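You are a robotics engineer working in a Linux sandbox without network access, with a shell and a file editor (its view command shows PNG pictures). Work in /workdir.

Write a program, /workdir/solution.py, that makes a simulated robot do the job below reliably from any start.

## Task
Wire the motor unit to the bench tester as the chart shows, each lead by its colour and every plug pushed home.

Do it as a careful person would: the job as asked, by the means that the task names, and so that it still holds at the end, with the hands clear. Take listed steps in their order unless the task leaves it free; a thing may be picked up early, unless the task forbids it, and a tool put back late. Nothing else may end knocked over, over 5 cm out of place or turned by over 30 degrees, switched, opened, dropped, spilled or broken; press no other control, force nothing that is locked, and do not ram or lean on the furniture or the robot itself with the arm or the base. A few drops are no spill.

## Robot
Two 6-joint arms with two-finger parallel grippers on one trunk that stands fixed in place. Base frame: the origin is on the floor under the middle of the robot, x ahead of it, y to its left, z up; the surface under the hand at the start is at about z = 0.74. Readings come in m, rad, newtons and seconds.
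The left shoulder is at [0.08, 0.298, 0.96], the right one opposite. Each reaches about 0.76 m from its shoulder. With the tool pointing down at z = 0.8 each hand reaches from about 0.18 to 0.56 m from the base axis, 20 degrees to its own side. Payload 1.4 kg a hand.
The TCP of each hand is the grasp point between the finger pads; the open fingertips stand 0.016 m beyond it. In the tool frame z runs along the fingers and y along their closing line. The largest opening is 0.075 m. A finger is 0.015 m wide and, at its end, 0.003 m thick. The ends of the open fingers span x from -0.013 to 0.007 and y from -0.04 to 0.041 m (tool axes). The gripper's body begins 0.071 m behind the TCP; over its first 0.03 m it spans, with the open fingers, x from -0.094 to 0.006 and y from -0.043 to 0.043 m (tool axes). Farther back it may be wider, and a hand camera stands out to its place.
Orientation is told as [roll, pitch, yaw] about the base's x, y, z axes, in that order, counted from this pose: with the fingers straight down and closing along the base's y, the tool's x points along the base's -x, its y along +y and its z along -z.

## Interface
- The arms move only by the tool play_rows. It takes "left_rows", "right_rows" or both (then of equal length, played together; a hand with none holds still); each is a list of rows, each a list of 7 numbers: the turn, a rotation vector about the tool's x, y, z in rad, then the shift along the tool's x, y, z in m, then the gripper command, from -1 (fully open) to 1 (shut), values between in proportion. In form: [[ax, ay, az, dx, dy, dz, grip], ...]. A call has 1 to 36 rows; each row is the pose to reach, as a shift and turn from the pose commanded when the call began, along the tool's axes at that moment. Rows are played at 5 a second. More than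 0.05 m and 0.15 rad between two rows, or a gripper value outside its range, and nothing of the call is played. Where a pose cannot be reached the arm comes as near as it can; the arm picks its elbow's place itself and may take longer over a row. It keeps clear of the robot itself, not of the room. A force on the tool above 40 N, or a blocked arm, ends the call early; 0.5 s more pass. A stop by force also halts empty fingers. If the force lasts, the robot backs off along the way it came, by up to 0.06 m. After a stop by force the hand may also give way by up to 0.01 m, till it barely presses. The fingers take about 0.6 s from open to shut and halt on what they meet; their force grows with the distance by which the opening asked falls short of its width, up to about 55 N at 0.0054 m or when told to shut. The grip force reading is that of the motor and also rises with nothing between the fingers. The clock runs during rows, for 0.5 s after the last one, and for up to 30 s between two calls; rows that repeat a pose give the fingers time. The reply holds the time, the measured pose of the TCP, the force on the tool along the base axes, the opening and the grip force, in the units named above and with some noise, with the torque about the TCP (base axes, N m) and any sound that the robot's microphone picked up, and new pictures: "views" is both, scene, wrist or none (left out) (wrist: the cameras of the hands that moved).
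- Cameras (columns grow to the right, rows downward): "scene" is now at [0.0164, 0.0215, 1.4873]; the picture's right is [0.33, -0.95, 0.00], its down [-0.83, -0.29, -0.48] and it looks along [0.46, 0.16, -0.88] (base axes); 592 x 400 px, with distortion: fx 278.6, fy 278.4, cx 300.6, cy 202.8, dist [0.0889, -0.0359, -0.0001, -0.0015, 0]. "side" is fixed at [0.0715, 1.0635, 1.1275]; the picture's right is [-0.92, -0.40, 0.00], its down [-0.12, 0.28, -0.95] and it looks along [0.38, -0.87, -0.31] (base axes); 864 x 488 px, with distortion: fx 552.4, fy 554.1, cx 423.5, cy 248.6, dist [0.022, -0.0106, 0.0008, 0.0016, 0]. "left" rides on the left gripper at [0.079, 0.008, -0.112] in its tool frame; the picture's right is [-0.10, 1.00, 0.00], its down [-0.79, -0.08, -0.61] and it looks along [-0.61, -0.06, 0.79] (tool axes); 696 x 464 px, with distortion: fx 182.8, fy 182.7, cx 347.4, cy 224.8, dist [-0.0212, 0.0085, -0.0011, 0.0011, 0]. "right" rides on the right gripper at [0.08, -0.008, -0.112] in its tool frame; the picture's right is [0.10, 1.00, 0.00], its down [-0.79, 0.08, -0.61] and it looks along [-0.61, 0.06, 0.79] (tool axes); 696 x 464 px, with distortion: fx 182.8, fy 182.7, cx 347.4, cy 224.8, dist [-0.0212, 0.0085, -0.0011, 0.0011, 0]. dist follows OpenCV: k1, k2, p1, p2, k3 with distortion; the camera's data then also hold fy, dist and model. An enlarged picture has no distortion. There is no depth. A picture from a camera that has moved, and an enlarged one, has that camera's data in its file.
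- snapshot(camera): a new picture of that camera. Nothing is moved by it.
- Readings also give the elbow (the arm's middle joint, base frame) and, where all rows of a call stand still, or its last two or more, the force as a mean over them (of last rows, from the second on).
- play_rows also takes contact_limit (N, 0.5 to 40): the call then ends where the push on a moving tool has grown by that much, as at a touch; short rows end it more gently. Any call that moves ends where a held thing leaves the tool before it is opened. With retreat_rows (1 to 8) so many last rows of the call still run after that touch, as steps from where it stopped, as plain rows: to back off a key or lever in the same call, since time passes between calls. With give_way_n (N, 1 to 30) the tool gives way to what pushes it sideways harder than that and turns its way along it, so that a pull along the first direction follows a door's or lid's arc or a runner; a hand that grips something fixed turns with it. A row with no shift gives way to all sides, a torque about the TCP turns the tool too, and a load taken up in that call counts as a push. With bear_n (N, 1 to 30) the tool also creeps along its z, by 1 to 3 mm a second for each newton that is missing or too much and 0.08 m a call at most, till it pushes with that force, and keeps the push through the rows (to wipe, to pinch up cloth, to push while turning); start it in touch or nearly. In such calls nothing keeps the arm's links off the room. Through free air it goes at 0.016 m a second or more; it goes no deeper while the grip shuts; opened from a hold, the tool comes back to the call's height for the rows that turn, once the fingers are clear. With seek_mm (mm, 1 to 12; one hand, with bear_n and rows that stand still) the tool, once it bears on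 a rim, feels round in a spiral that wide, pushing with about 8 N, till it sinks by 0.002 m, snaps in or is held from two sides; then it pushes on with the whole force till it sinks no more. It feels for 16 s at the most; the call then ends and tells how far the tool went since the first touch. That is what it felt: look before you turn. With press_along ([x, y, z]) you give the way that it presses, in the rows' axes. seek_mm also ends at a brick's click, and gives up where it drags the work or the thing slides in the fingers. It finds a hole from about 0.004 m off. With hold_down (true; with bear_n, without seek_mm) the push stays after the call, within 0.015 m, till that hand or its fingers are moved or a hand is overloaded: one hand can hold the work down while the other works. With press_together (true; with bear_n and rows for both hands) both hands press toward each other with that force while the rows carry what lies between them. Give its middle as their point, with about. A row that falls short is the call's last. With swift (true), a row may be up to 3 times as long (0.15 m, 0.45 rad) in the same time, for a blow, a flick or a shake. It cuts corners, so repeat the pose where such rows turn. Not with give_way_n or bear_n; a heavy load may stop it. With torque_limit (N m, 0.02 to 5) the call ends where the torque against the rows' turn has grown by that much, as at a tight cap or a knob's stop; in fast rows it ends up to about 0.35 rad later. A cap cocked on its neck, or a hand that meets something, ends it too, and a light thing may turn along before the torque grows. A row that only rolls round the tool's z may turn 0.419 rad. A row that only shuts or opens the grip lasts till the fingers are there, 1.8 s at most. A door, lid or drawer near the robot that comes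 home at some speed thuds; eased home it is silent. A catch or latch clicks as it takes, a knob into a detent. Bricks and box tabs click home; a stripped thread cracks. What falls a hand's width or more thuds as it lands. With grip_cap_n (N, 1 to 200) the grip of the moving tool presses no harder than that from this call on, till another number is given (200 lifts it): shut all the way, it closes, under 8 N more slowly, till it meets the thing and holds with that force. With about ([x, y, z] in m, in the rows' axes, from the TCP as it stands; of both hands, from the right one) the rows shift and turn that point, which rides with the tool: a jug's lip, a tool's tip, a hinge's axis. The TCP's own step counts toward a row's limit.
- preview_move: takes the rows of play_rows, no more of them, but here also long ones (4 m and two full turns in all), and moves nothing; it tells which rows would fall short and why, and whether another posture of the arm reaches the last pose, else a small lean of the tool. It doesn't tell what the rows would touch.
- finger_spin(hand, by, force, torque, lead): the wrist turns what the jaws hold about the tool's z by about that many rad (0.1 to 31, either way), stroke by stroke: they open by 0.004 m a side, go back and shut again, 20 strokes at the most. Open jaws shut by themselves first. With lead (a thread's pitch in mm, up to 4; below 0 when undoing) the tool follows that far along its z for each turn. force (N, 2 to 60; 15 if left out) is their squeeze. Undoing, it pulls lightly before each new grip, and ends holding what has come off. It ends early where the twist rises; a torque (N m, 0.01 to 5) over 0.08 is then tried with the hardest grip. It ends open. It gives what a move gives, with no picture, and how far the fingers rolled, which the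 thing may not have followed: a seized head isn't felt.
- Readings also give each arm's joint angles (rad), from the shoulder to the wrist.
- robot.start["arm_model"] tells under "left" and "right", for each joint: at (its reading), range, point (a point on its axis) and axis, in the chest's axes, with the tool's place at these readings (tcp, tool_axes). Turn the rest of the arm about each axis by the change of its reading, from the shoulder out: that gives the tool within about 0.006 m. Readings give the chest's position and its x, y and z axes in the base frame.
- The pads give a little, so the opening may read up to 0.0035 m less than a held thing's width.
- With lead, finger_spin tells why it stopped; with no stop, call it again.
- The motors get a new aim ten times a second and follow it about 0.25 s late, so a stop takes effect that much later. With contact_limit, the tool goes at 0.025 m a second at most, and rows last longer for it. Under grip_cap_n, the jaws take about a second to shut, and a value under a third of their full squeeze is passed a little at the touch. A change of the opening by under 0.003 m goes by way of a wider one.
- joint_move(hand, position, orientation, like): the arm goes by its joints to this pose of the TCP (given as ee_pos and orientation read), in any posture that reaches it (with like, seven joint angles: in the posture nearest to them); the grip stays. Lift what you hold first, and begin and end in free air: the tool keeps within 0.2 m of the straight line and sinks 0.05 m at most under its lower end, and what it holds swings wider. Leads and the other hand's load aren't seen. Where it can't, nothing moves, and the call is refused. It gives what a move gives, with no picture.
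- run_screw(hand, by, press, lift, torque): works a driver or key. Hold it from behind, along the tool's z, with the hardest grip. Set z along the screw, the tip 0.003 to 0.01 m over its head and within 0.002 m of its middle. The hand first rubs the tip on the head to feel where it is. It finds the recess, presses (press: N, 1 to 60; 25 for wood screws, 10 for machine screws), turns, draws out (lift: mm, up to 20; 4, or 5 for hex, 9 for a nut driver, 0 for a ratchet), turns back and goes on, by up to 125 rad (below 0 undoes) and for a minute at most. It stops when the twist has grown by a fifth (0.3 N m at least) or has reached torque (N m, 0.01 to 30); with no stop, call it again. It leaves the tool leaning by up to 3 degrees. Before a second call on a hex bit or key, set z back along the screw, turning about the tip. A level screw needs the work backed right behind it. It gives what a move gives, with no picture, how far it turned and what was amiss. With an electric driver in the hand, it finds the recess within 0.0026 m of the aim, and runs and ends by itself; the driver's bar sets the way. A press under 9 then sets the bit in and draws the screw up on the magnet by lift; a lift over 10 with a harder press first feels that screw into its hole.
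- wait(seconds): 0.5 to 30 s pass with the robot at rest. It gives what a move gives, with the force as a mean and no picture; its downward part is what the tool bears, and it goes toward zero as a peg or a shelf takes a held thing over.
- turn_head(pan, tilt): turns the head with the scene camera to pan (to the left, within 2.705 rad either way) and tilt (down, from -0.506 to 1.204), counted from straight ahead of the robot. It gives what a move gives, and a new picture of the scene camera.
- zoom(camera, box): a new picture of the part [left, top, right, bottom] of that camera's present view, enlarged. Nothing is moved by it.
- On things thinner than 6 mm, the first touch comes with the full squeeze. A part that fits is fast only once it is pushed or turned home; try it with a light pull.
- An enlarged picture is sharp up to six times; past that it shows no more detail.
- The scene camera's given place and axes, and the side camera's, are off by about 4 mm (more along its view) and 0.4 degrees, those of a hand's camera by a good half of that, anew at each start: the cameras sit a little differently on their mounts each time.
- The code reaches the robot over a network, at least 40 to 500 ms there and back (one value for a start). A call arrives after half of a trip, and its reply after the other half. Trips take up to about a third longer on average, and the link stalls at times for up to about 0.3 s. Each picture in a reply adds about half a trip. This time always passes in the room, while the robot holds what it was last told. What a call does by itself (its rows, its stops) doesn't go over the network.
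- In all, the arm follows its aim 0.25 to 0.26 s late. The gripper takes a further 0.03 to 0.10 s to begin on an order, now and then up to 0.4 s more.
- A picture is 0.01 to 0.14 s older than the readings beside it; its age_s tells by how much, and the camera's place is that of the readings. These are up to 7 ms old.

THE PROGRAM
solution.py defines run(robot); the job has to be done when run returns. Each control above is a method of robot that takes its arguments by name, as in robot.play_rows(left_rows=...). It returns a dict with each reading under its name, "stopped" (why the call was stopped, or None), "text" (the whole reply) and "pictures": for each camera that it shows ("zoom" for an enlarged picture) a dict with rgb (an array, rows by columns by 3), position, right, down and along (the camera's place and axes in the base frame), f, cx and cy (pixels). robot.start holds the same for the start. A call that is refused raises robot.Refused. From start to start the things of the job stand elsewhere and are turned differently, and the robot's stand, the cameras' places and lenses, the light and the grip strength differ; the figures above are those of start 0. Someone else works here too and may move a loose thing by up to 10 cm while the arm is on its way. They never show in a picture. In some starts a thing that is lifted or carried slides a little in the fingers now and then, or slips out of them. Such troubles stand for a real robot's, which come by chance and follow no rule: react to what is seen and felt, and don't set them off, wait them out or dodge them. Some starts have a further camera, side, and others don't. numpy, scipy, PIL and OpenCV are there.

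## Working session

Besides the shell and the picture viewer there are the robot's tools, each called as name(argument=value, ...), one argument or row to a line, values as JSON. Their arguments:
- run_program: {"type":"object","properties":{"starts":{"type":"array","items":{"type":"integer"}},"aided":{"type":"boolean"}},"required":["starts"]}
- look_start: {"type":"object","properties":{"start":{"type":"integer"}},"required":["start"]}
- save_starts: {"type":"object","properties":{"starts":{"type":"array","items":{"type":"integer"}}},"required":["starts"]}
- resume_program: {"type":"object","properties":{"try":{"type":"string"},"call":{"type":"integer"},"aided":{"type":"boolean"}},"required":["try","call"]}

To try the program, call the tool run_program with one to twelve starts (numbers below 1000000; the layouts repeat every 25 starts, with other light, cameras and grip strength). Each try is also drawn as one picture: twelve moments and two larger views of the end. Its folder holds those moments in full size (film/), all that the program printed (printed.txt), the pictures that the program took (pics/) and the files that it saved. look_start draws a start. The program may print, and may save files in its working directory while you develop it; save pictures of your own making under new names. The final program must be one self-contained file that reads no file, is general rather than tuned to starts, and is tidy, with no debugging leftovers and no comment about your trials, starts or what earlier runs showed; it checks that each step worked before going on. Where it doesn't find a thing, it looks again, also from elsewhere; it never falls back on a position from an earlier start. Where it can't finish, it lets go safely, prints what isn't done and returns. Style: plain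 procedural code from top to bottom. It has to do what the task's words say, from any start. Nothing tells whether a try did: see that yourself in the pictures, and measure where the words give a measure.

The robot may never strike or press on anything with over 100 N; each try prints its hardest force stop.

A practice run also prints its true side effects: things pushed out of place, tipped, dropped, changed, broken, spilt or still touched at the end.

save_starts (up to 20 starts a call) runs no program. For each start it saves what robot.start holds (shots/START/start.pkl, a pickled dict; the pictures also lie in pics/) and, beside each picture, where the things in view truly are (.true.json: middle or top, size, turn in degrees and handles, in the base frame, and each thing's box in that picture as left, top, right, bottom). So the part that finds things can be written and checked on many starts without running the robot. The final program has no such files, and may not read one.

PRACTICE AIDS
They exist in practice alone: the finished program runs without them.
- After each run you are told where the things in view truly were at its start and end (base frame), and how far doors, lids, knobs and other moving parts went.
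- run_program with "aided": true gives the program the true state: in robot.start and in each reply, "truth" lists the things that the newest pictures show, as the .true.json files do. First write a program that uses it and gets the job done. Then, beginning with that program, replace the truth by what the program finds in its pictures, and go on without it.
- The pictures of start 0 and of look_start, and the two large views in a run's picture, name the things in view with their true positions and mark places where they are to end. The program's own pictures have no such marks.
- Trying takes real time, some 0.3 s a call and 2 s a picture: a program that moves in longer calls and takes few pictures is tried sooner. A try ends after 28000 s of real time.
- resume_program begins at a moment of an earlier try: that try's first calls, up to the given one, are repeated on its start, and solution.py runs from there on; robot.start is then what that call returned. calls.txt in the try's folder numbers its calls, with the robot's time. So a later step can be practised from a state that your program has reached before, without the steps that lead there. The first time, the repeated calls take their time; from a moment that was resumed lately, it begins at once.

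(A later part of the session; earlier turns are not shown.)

View /tmp/slips.png

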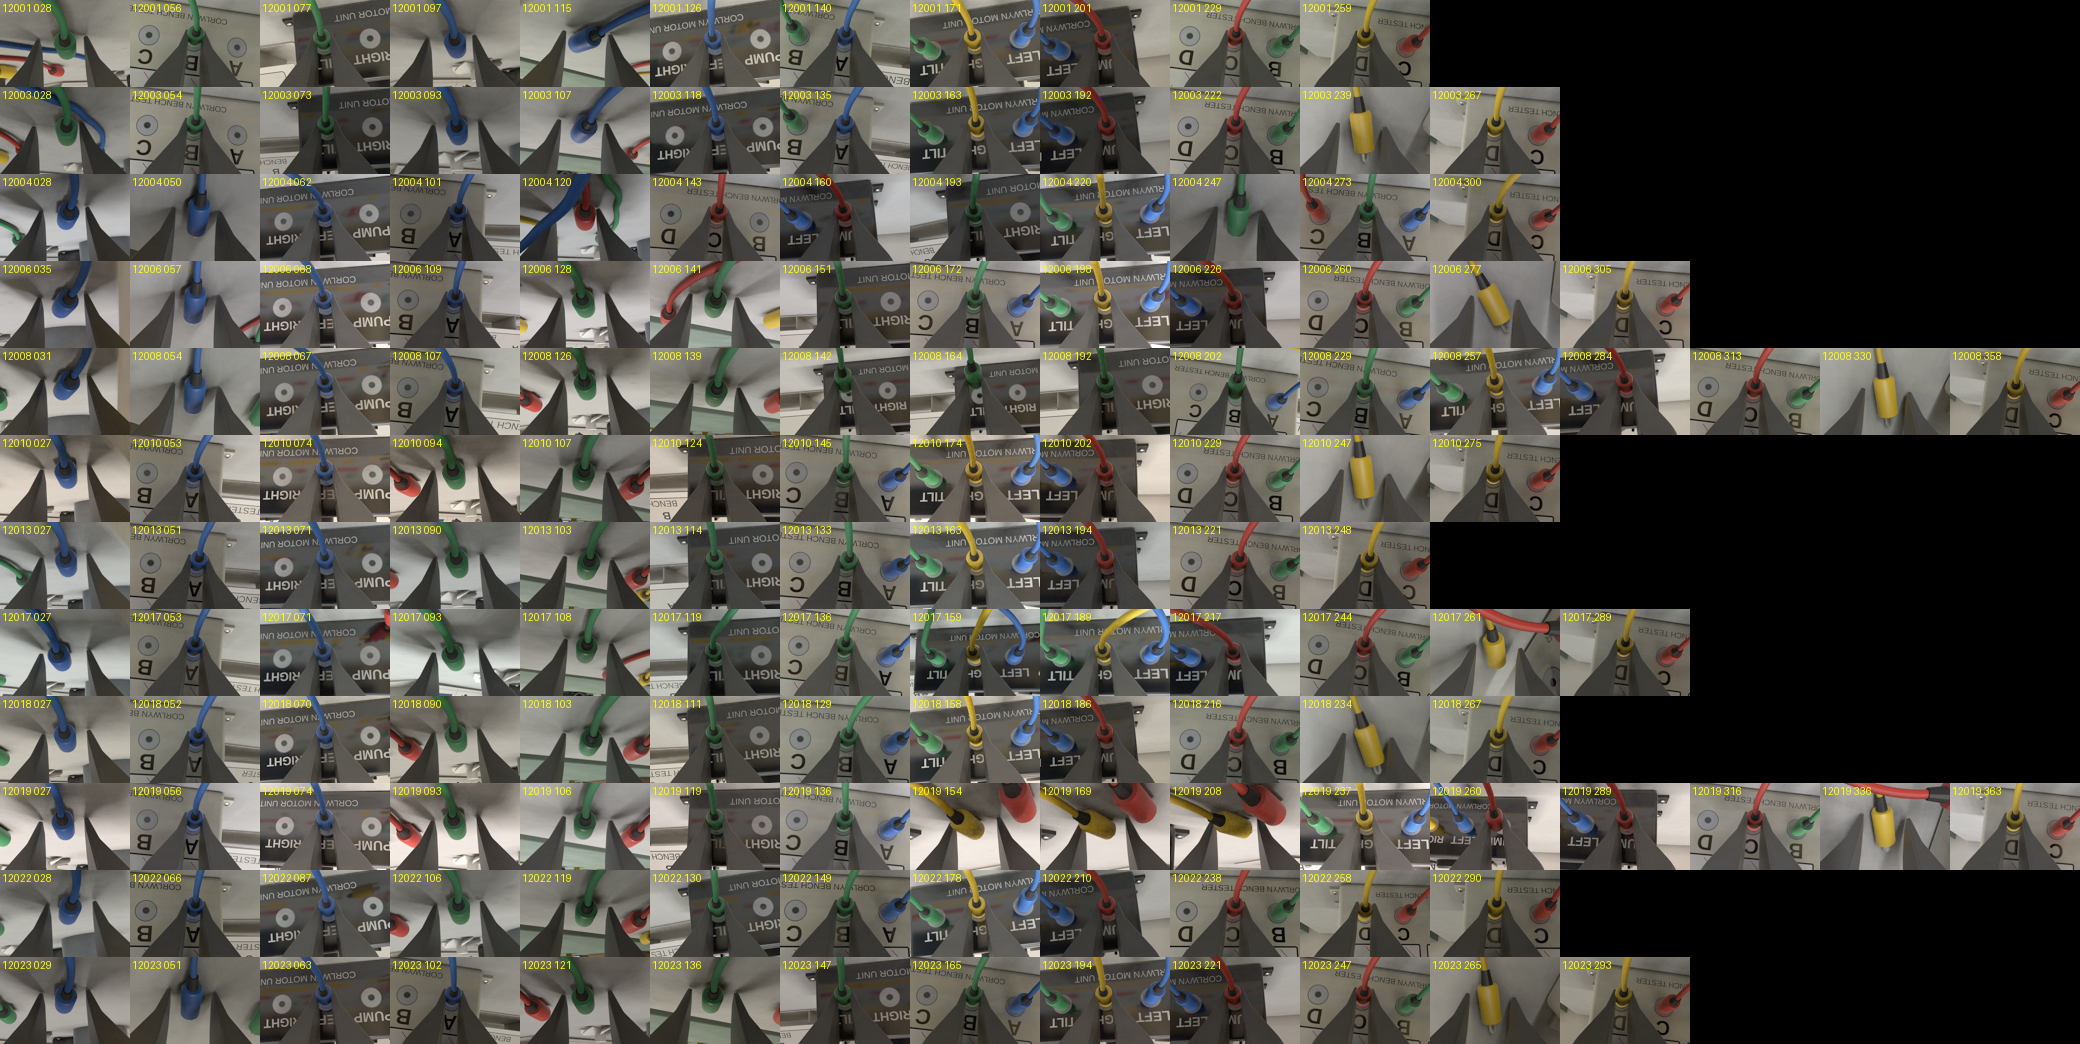

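View /tmp/s12008.png

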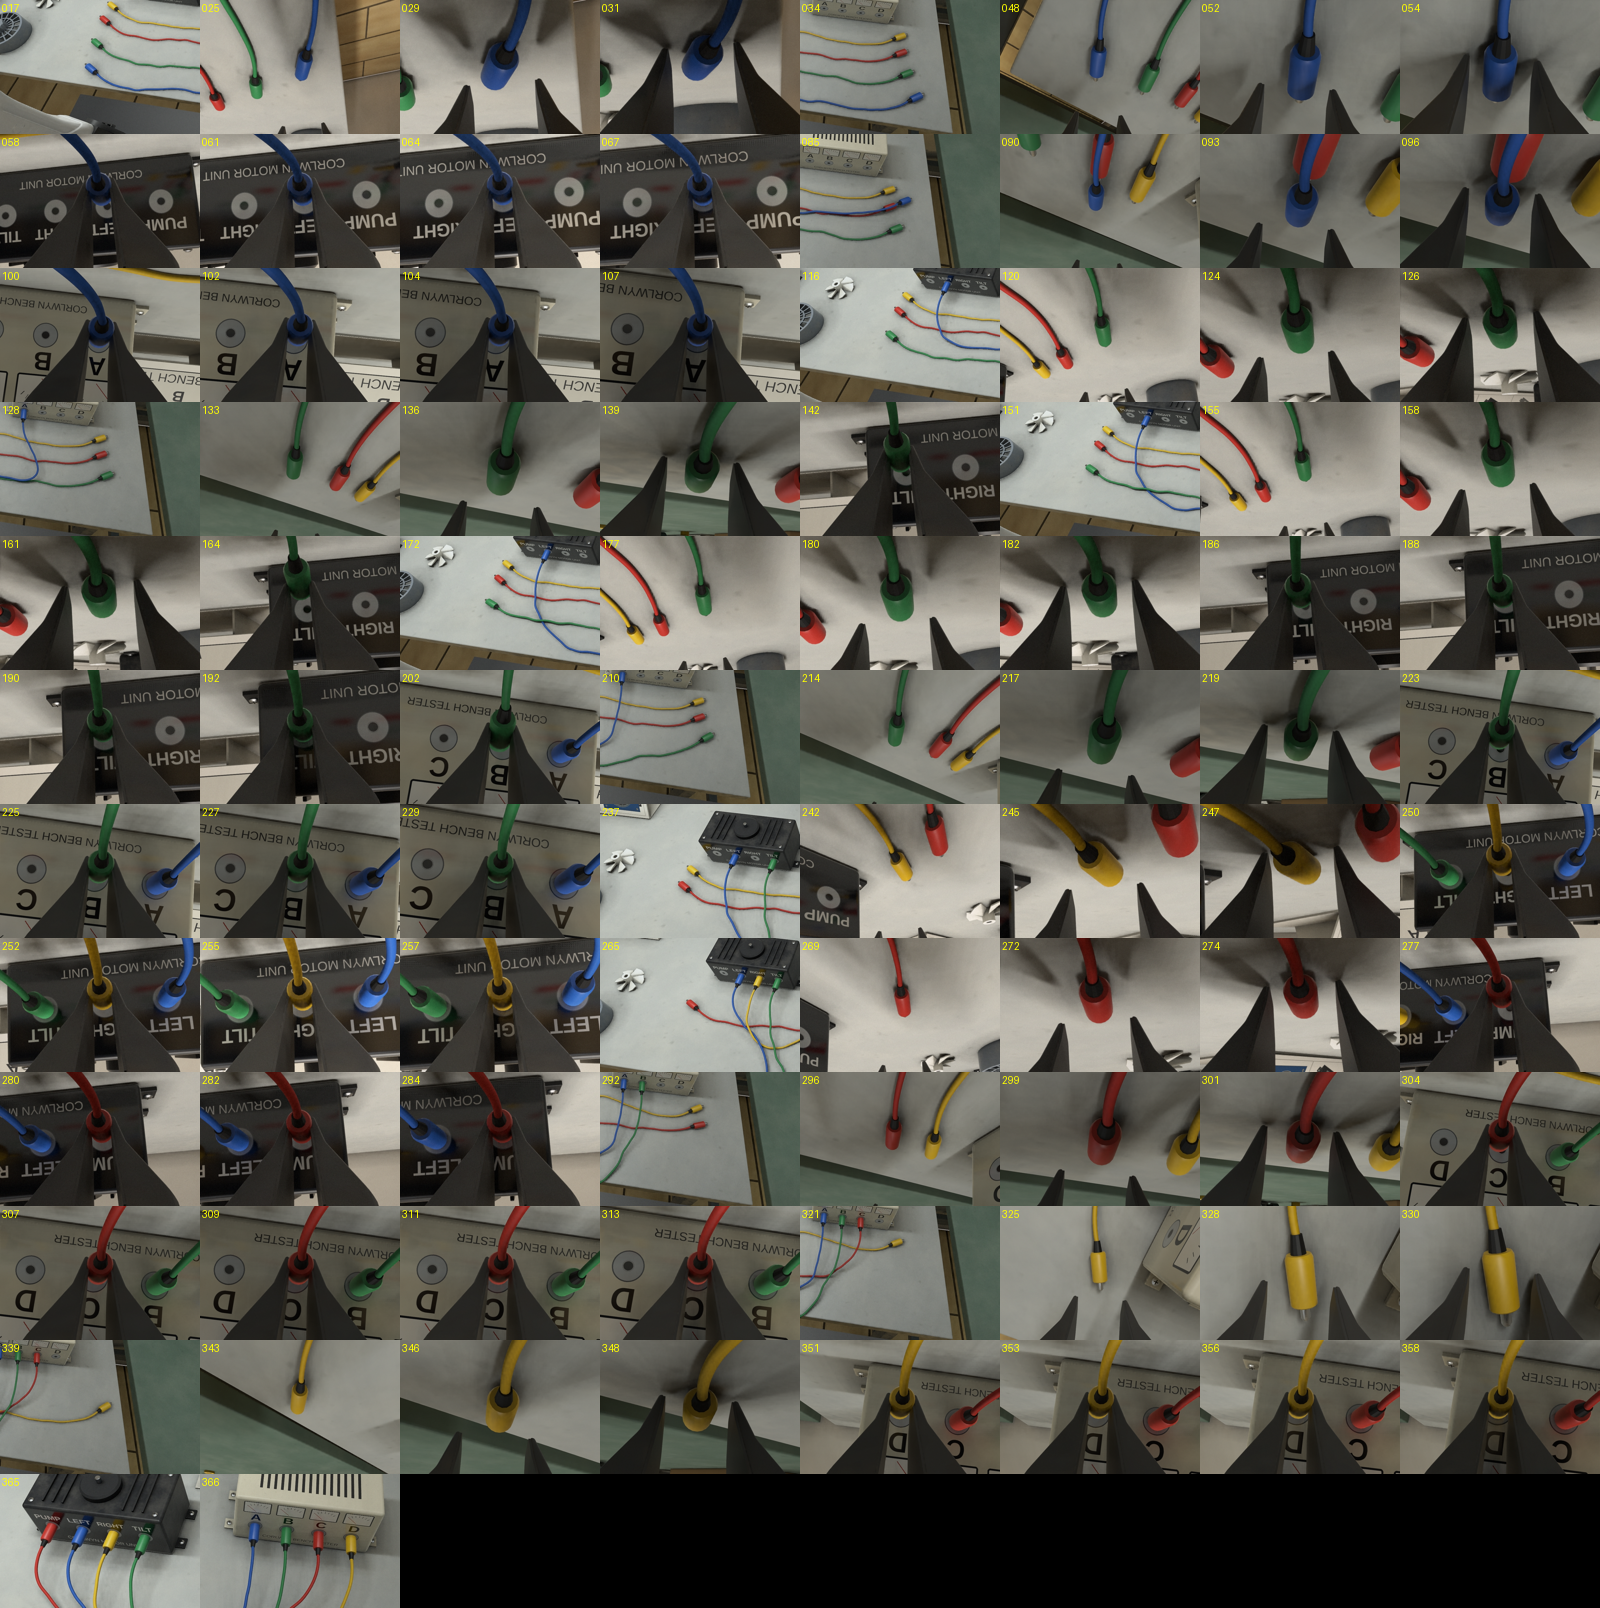

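View /tmp/s12019.png

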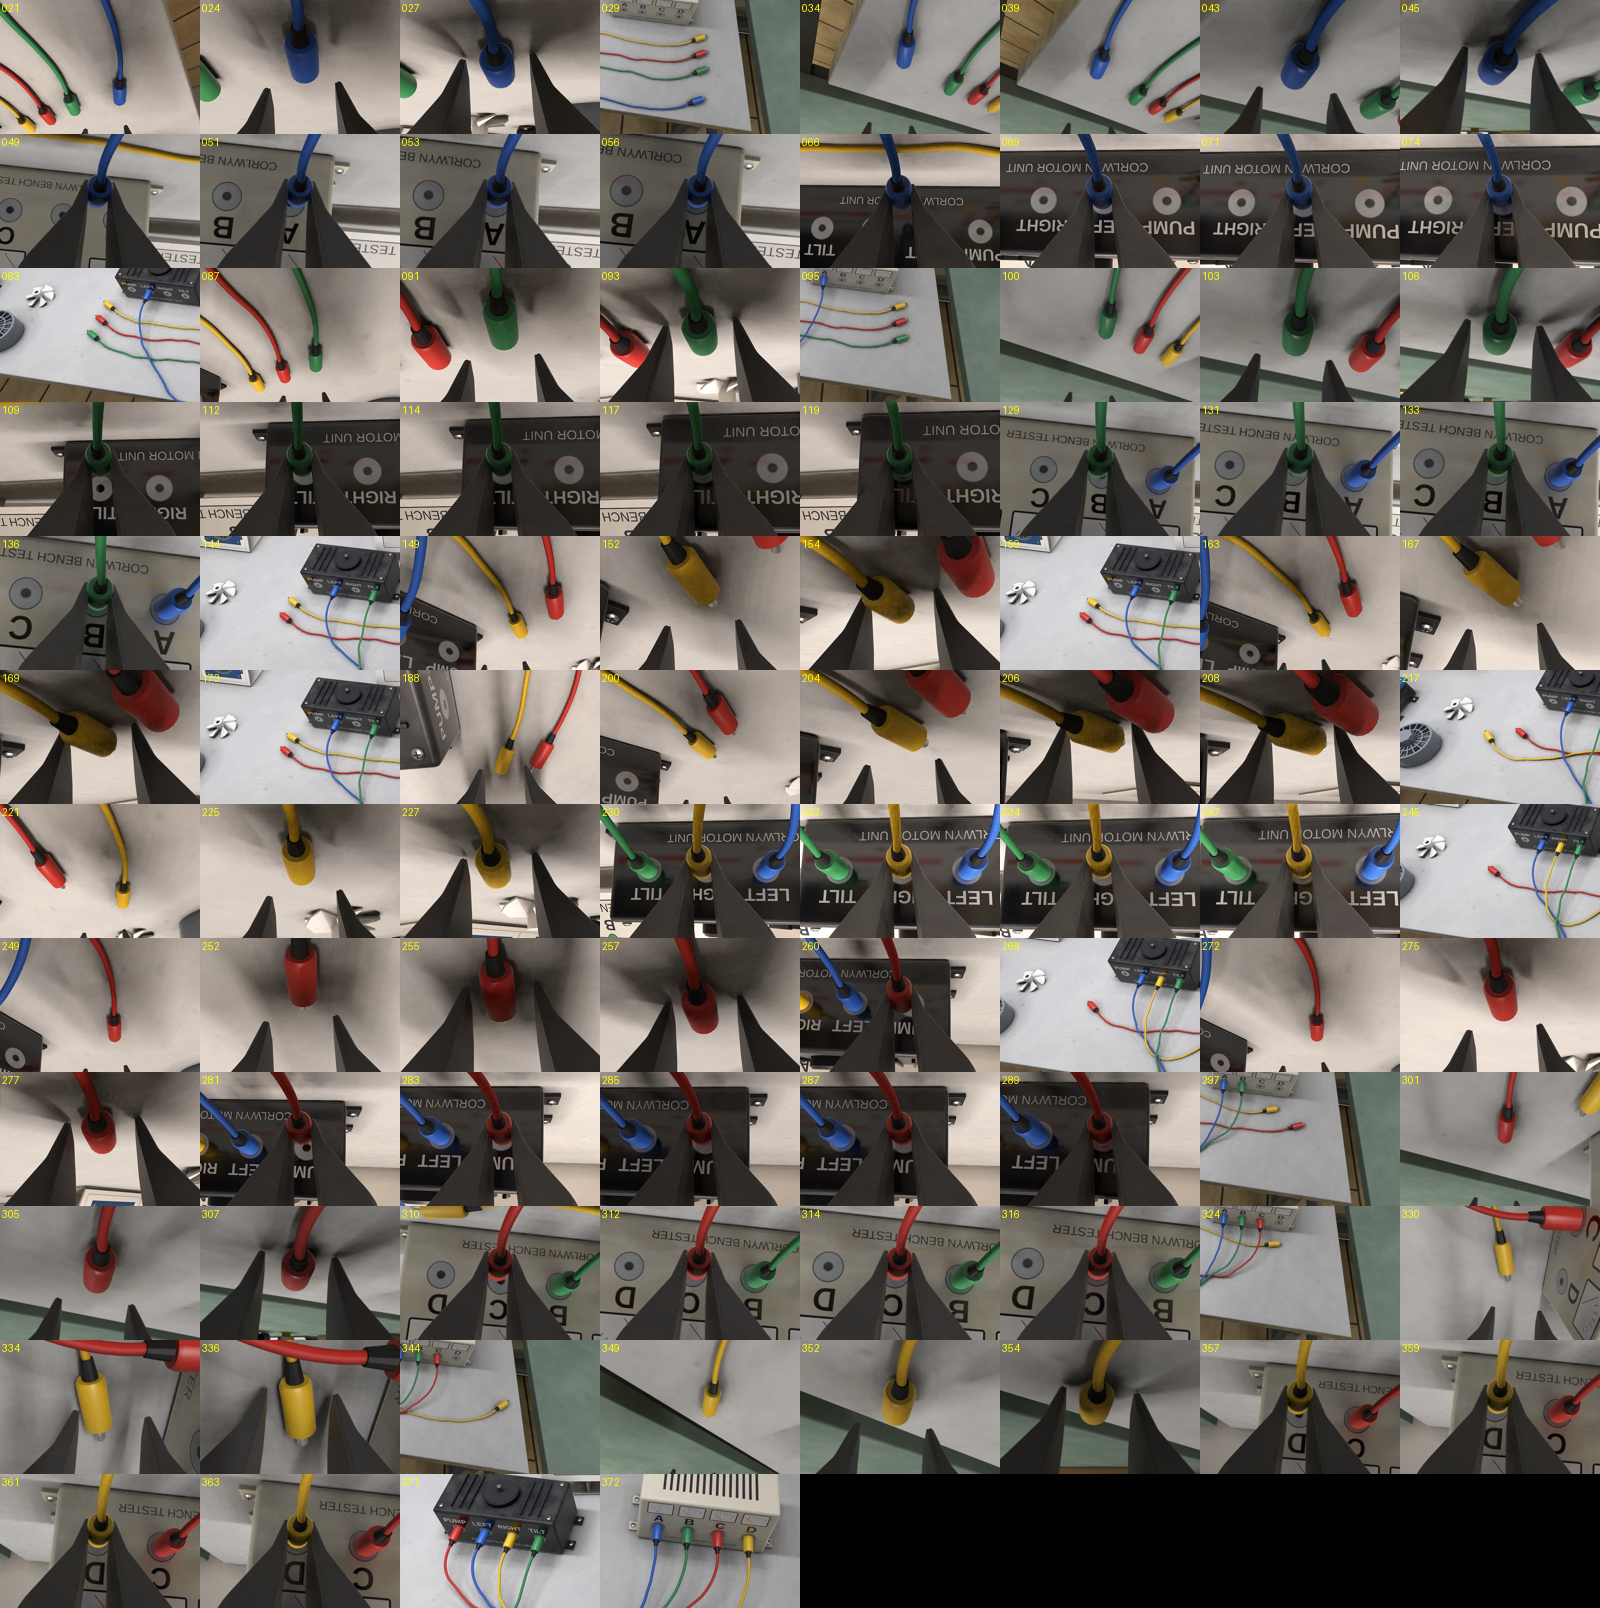

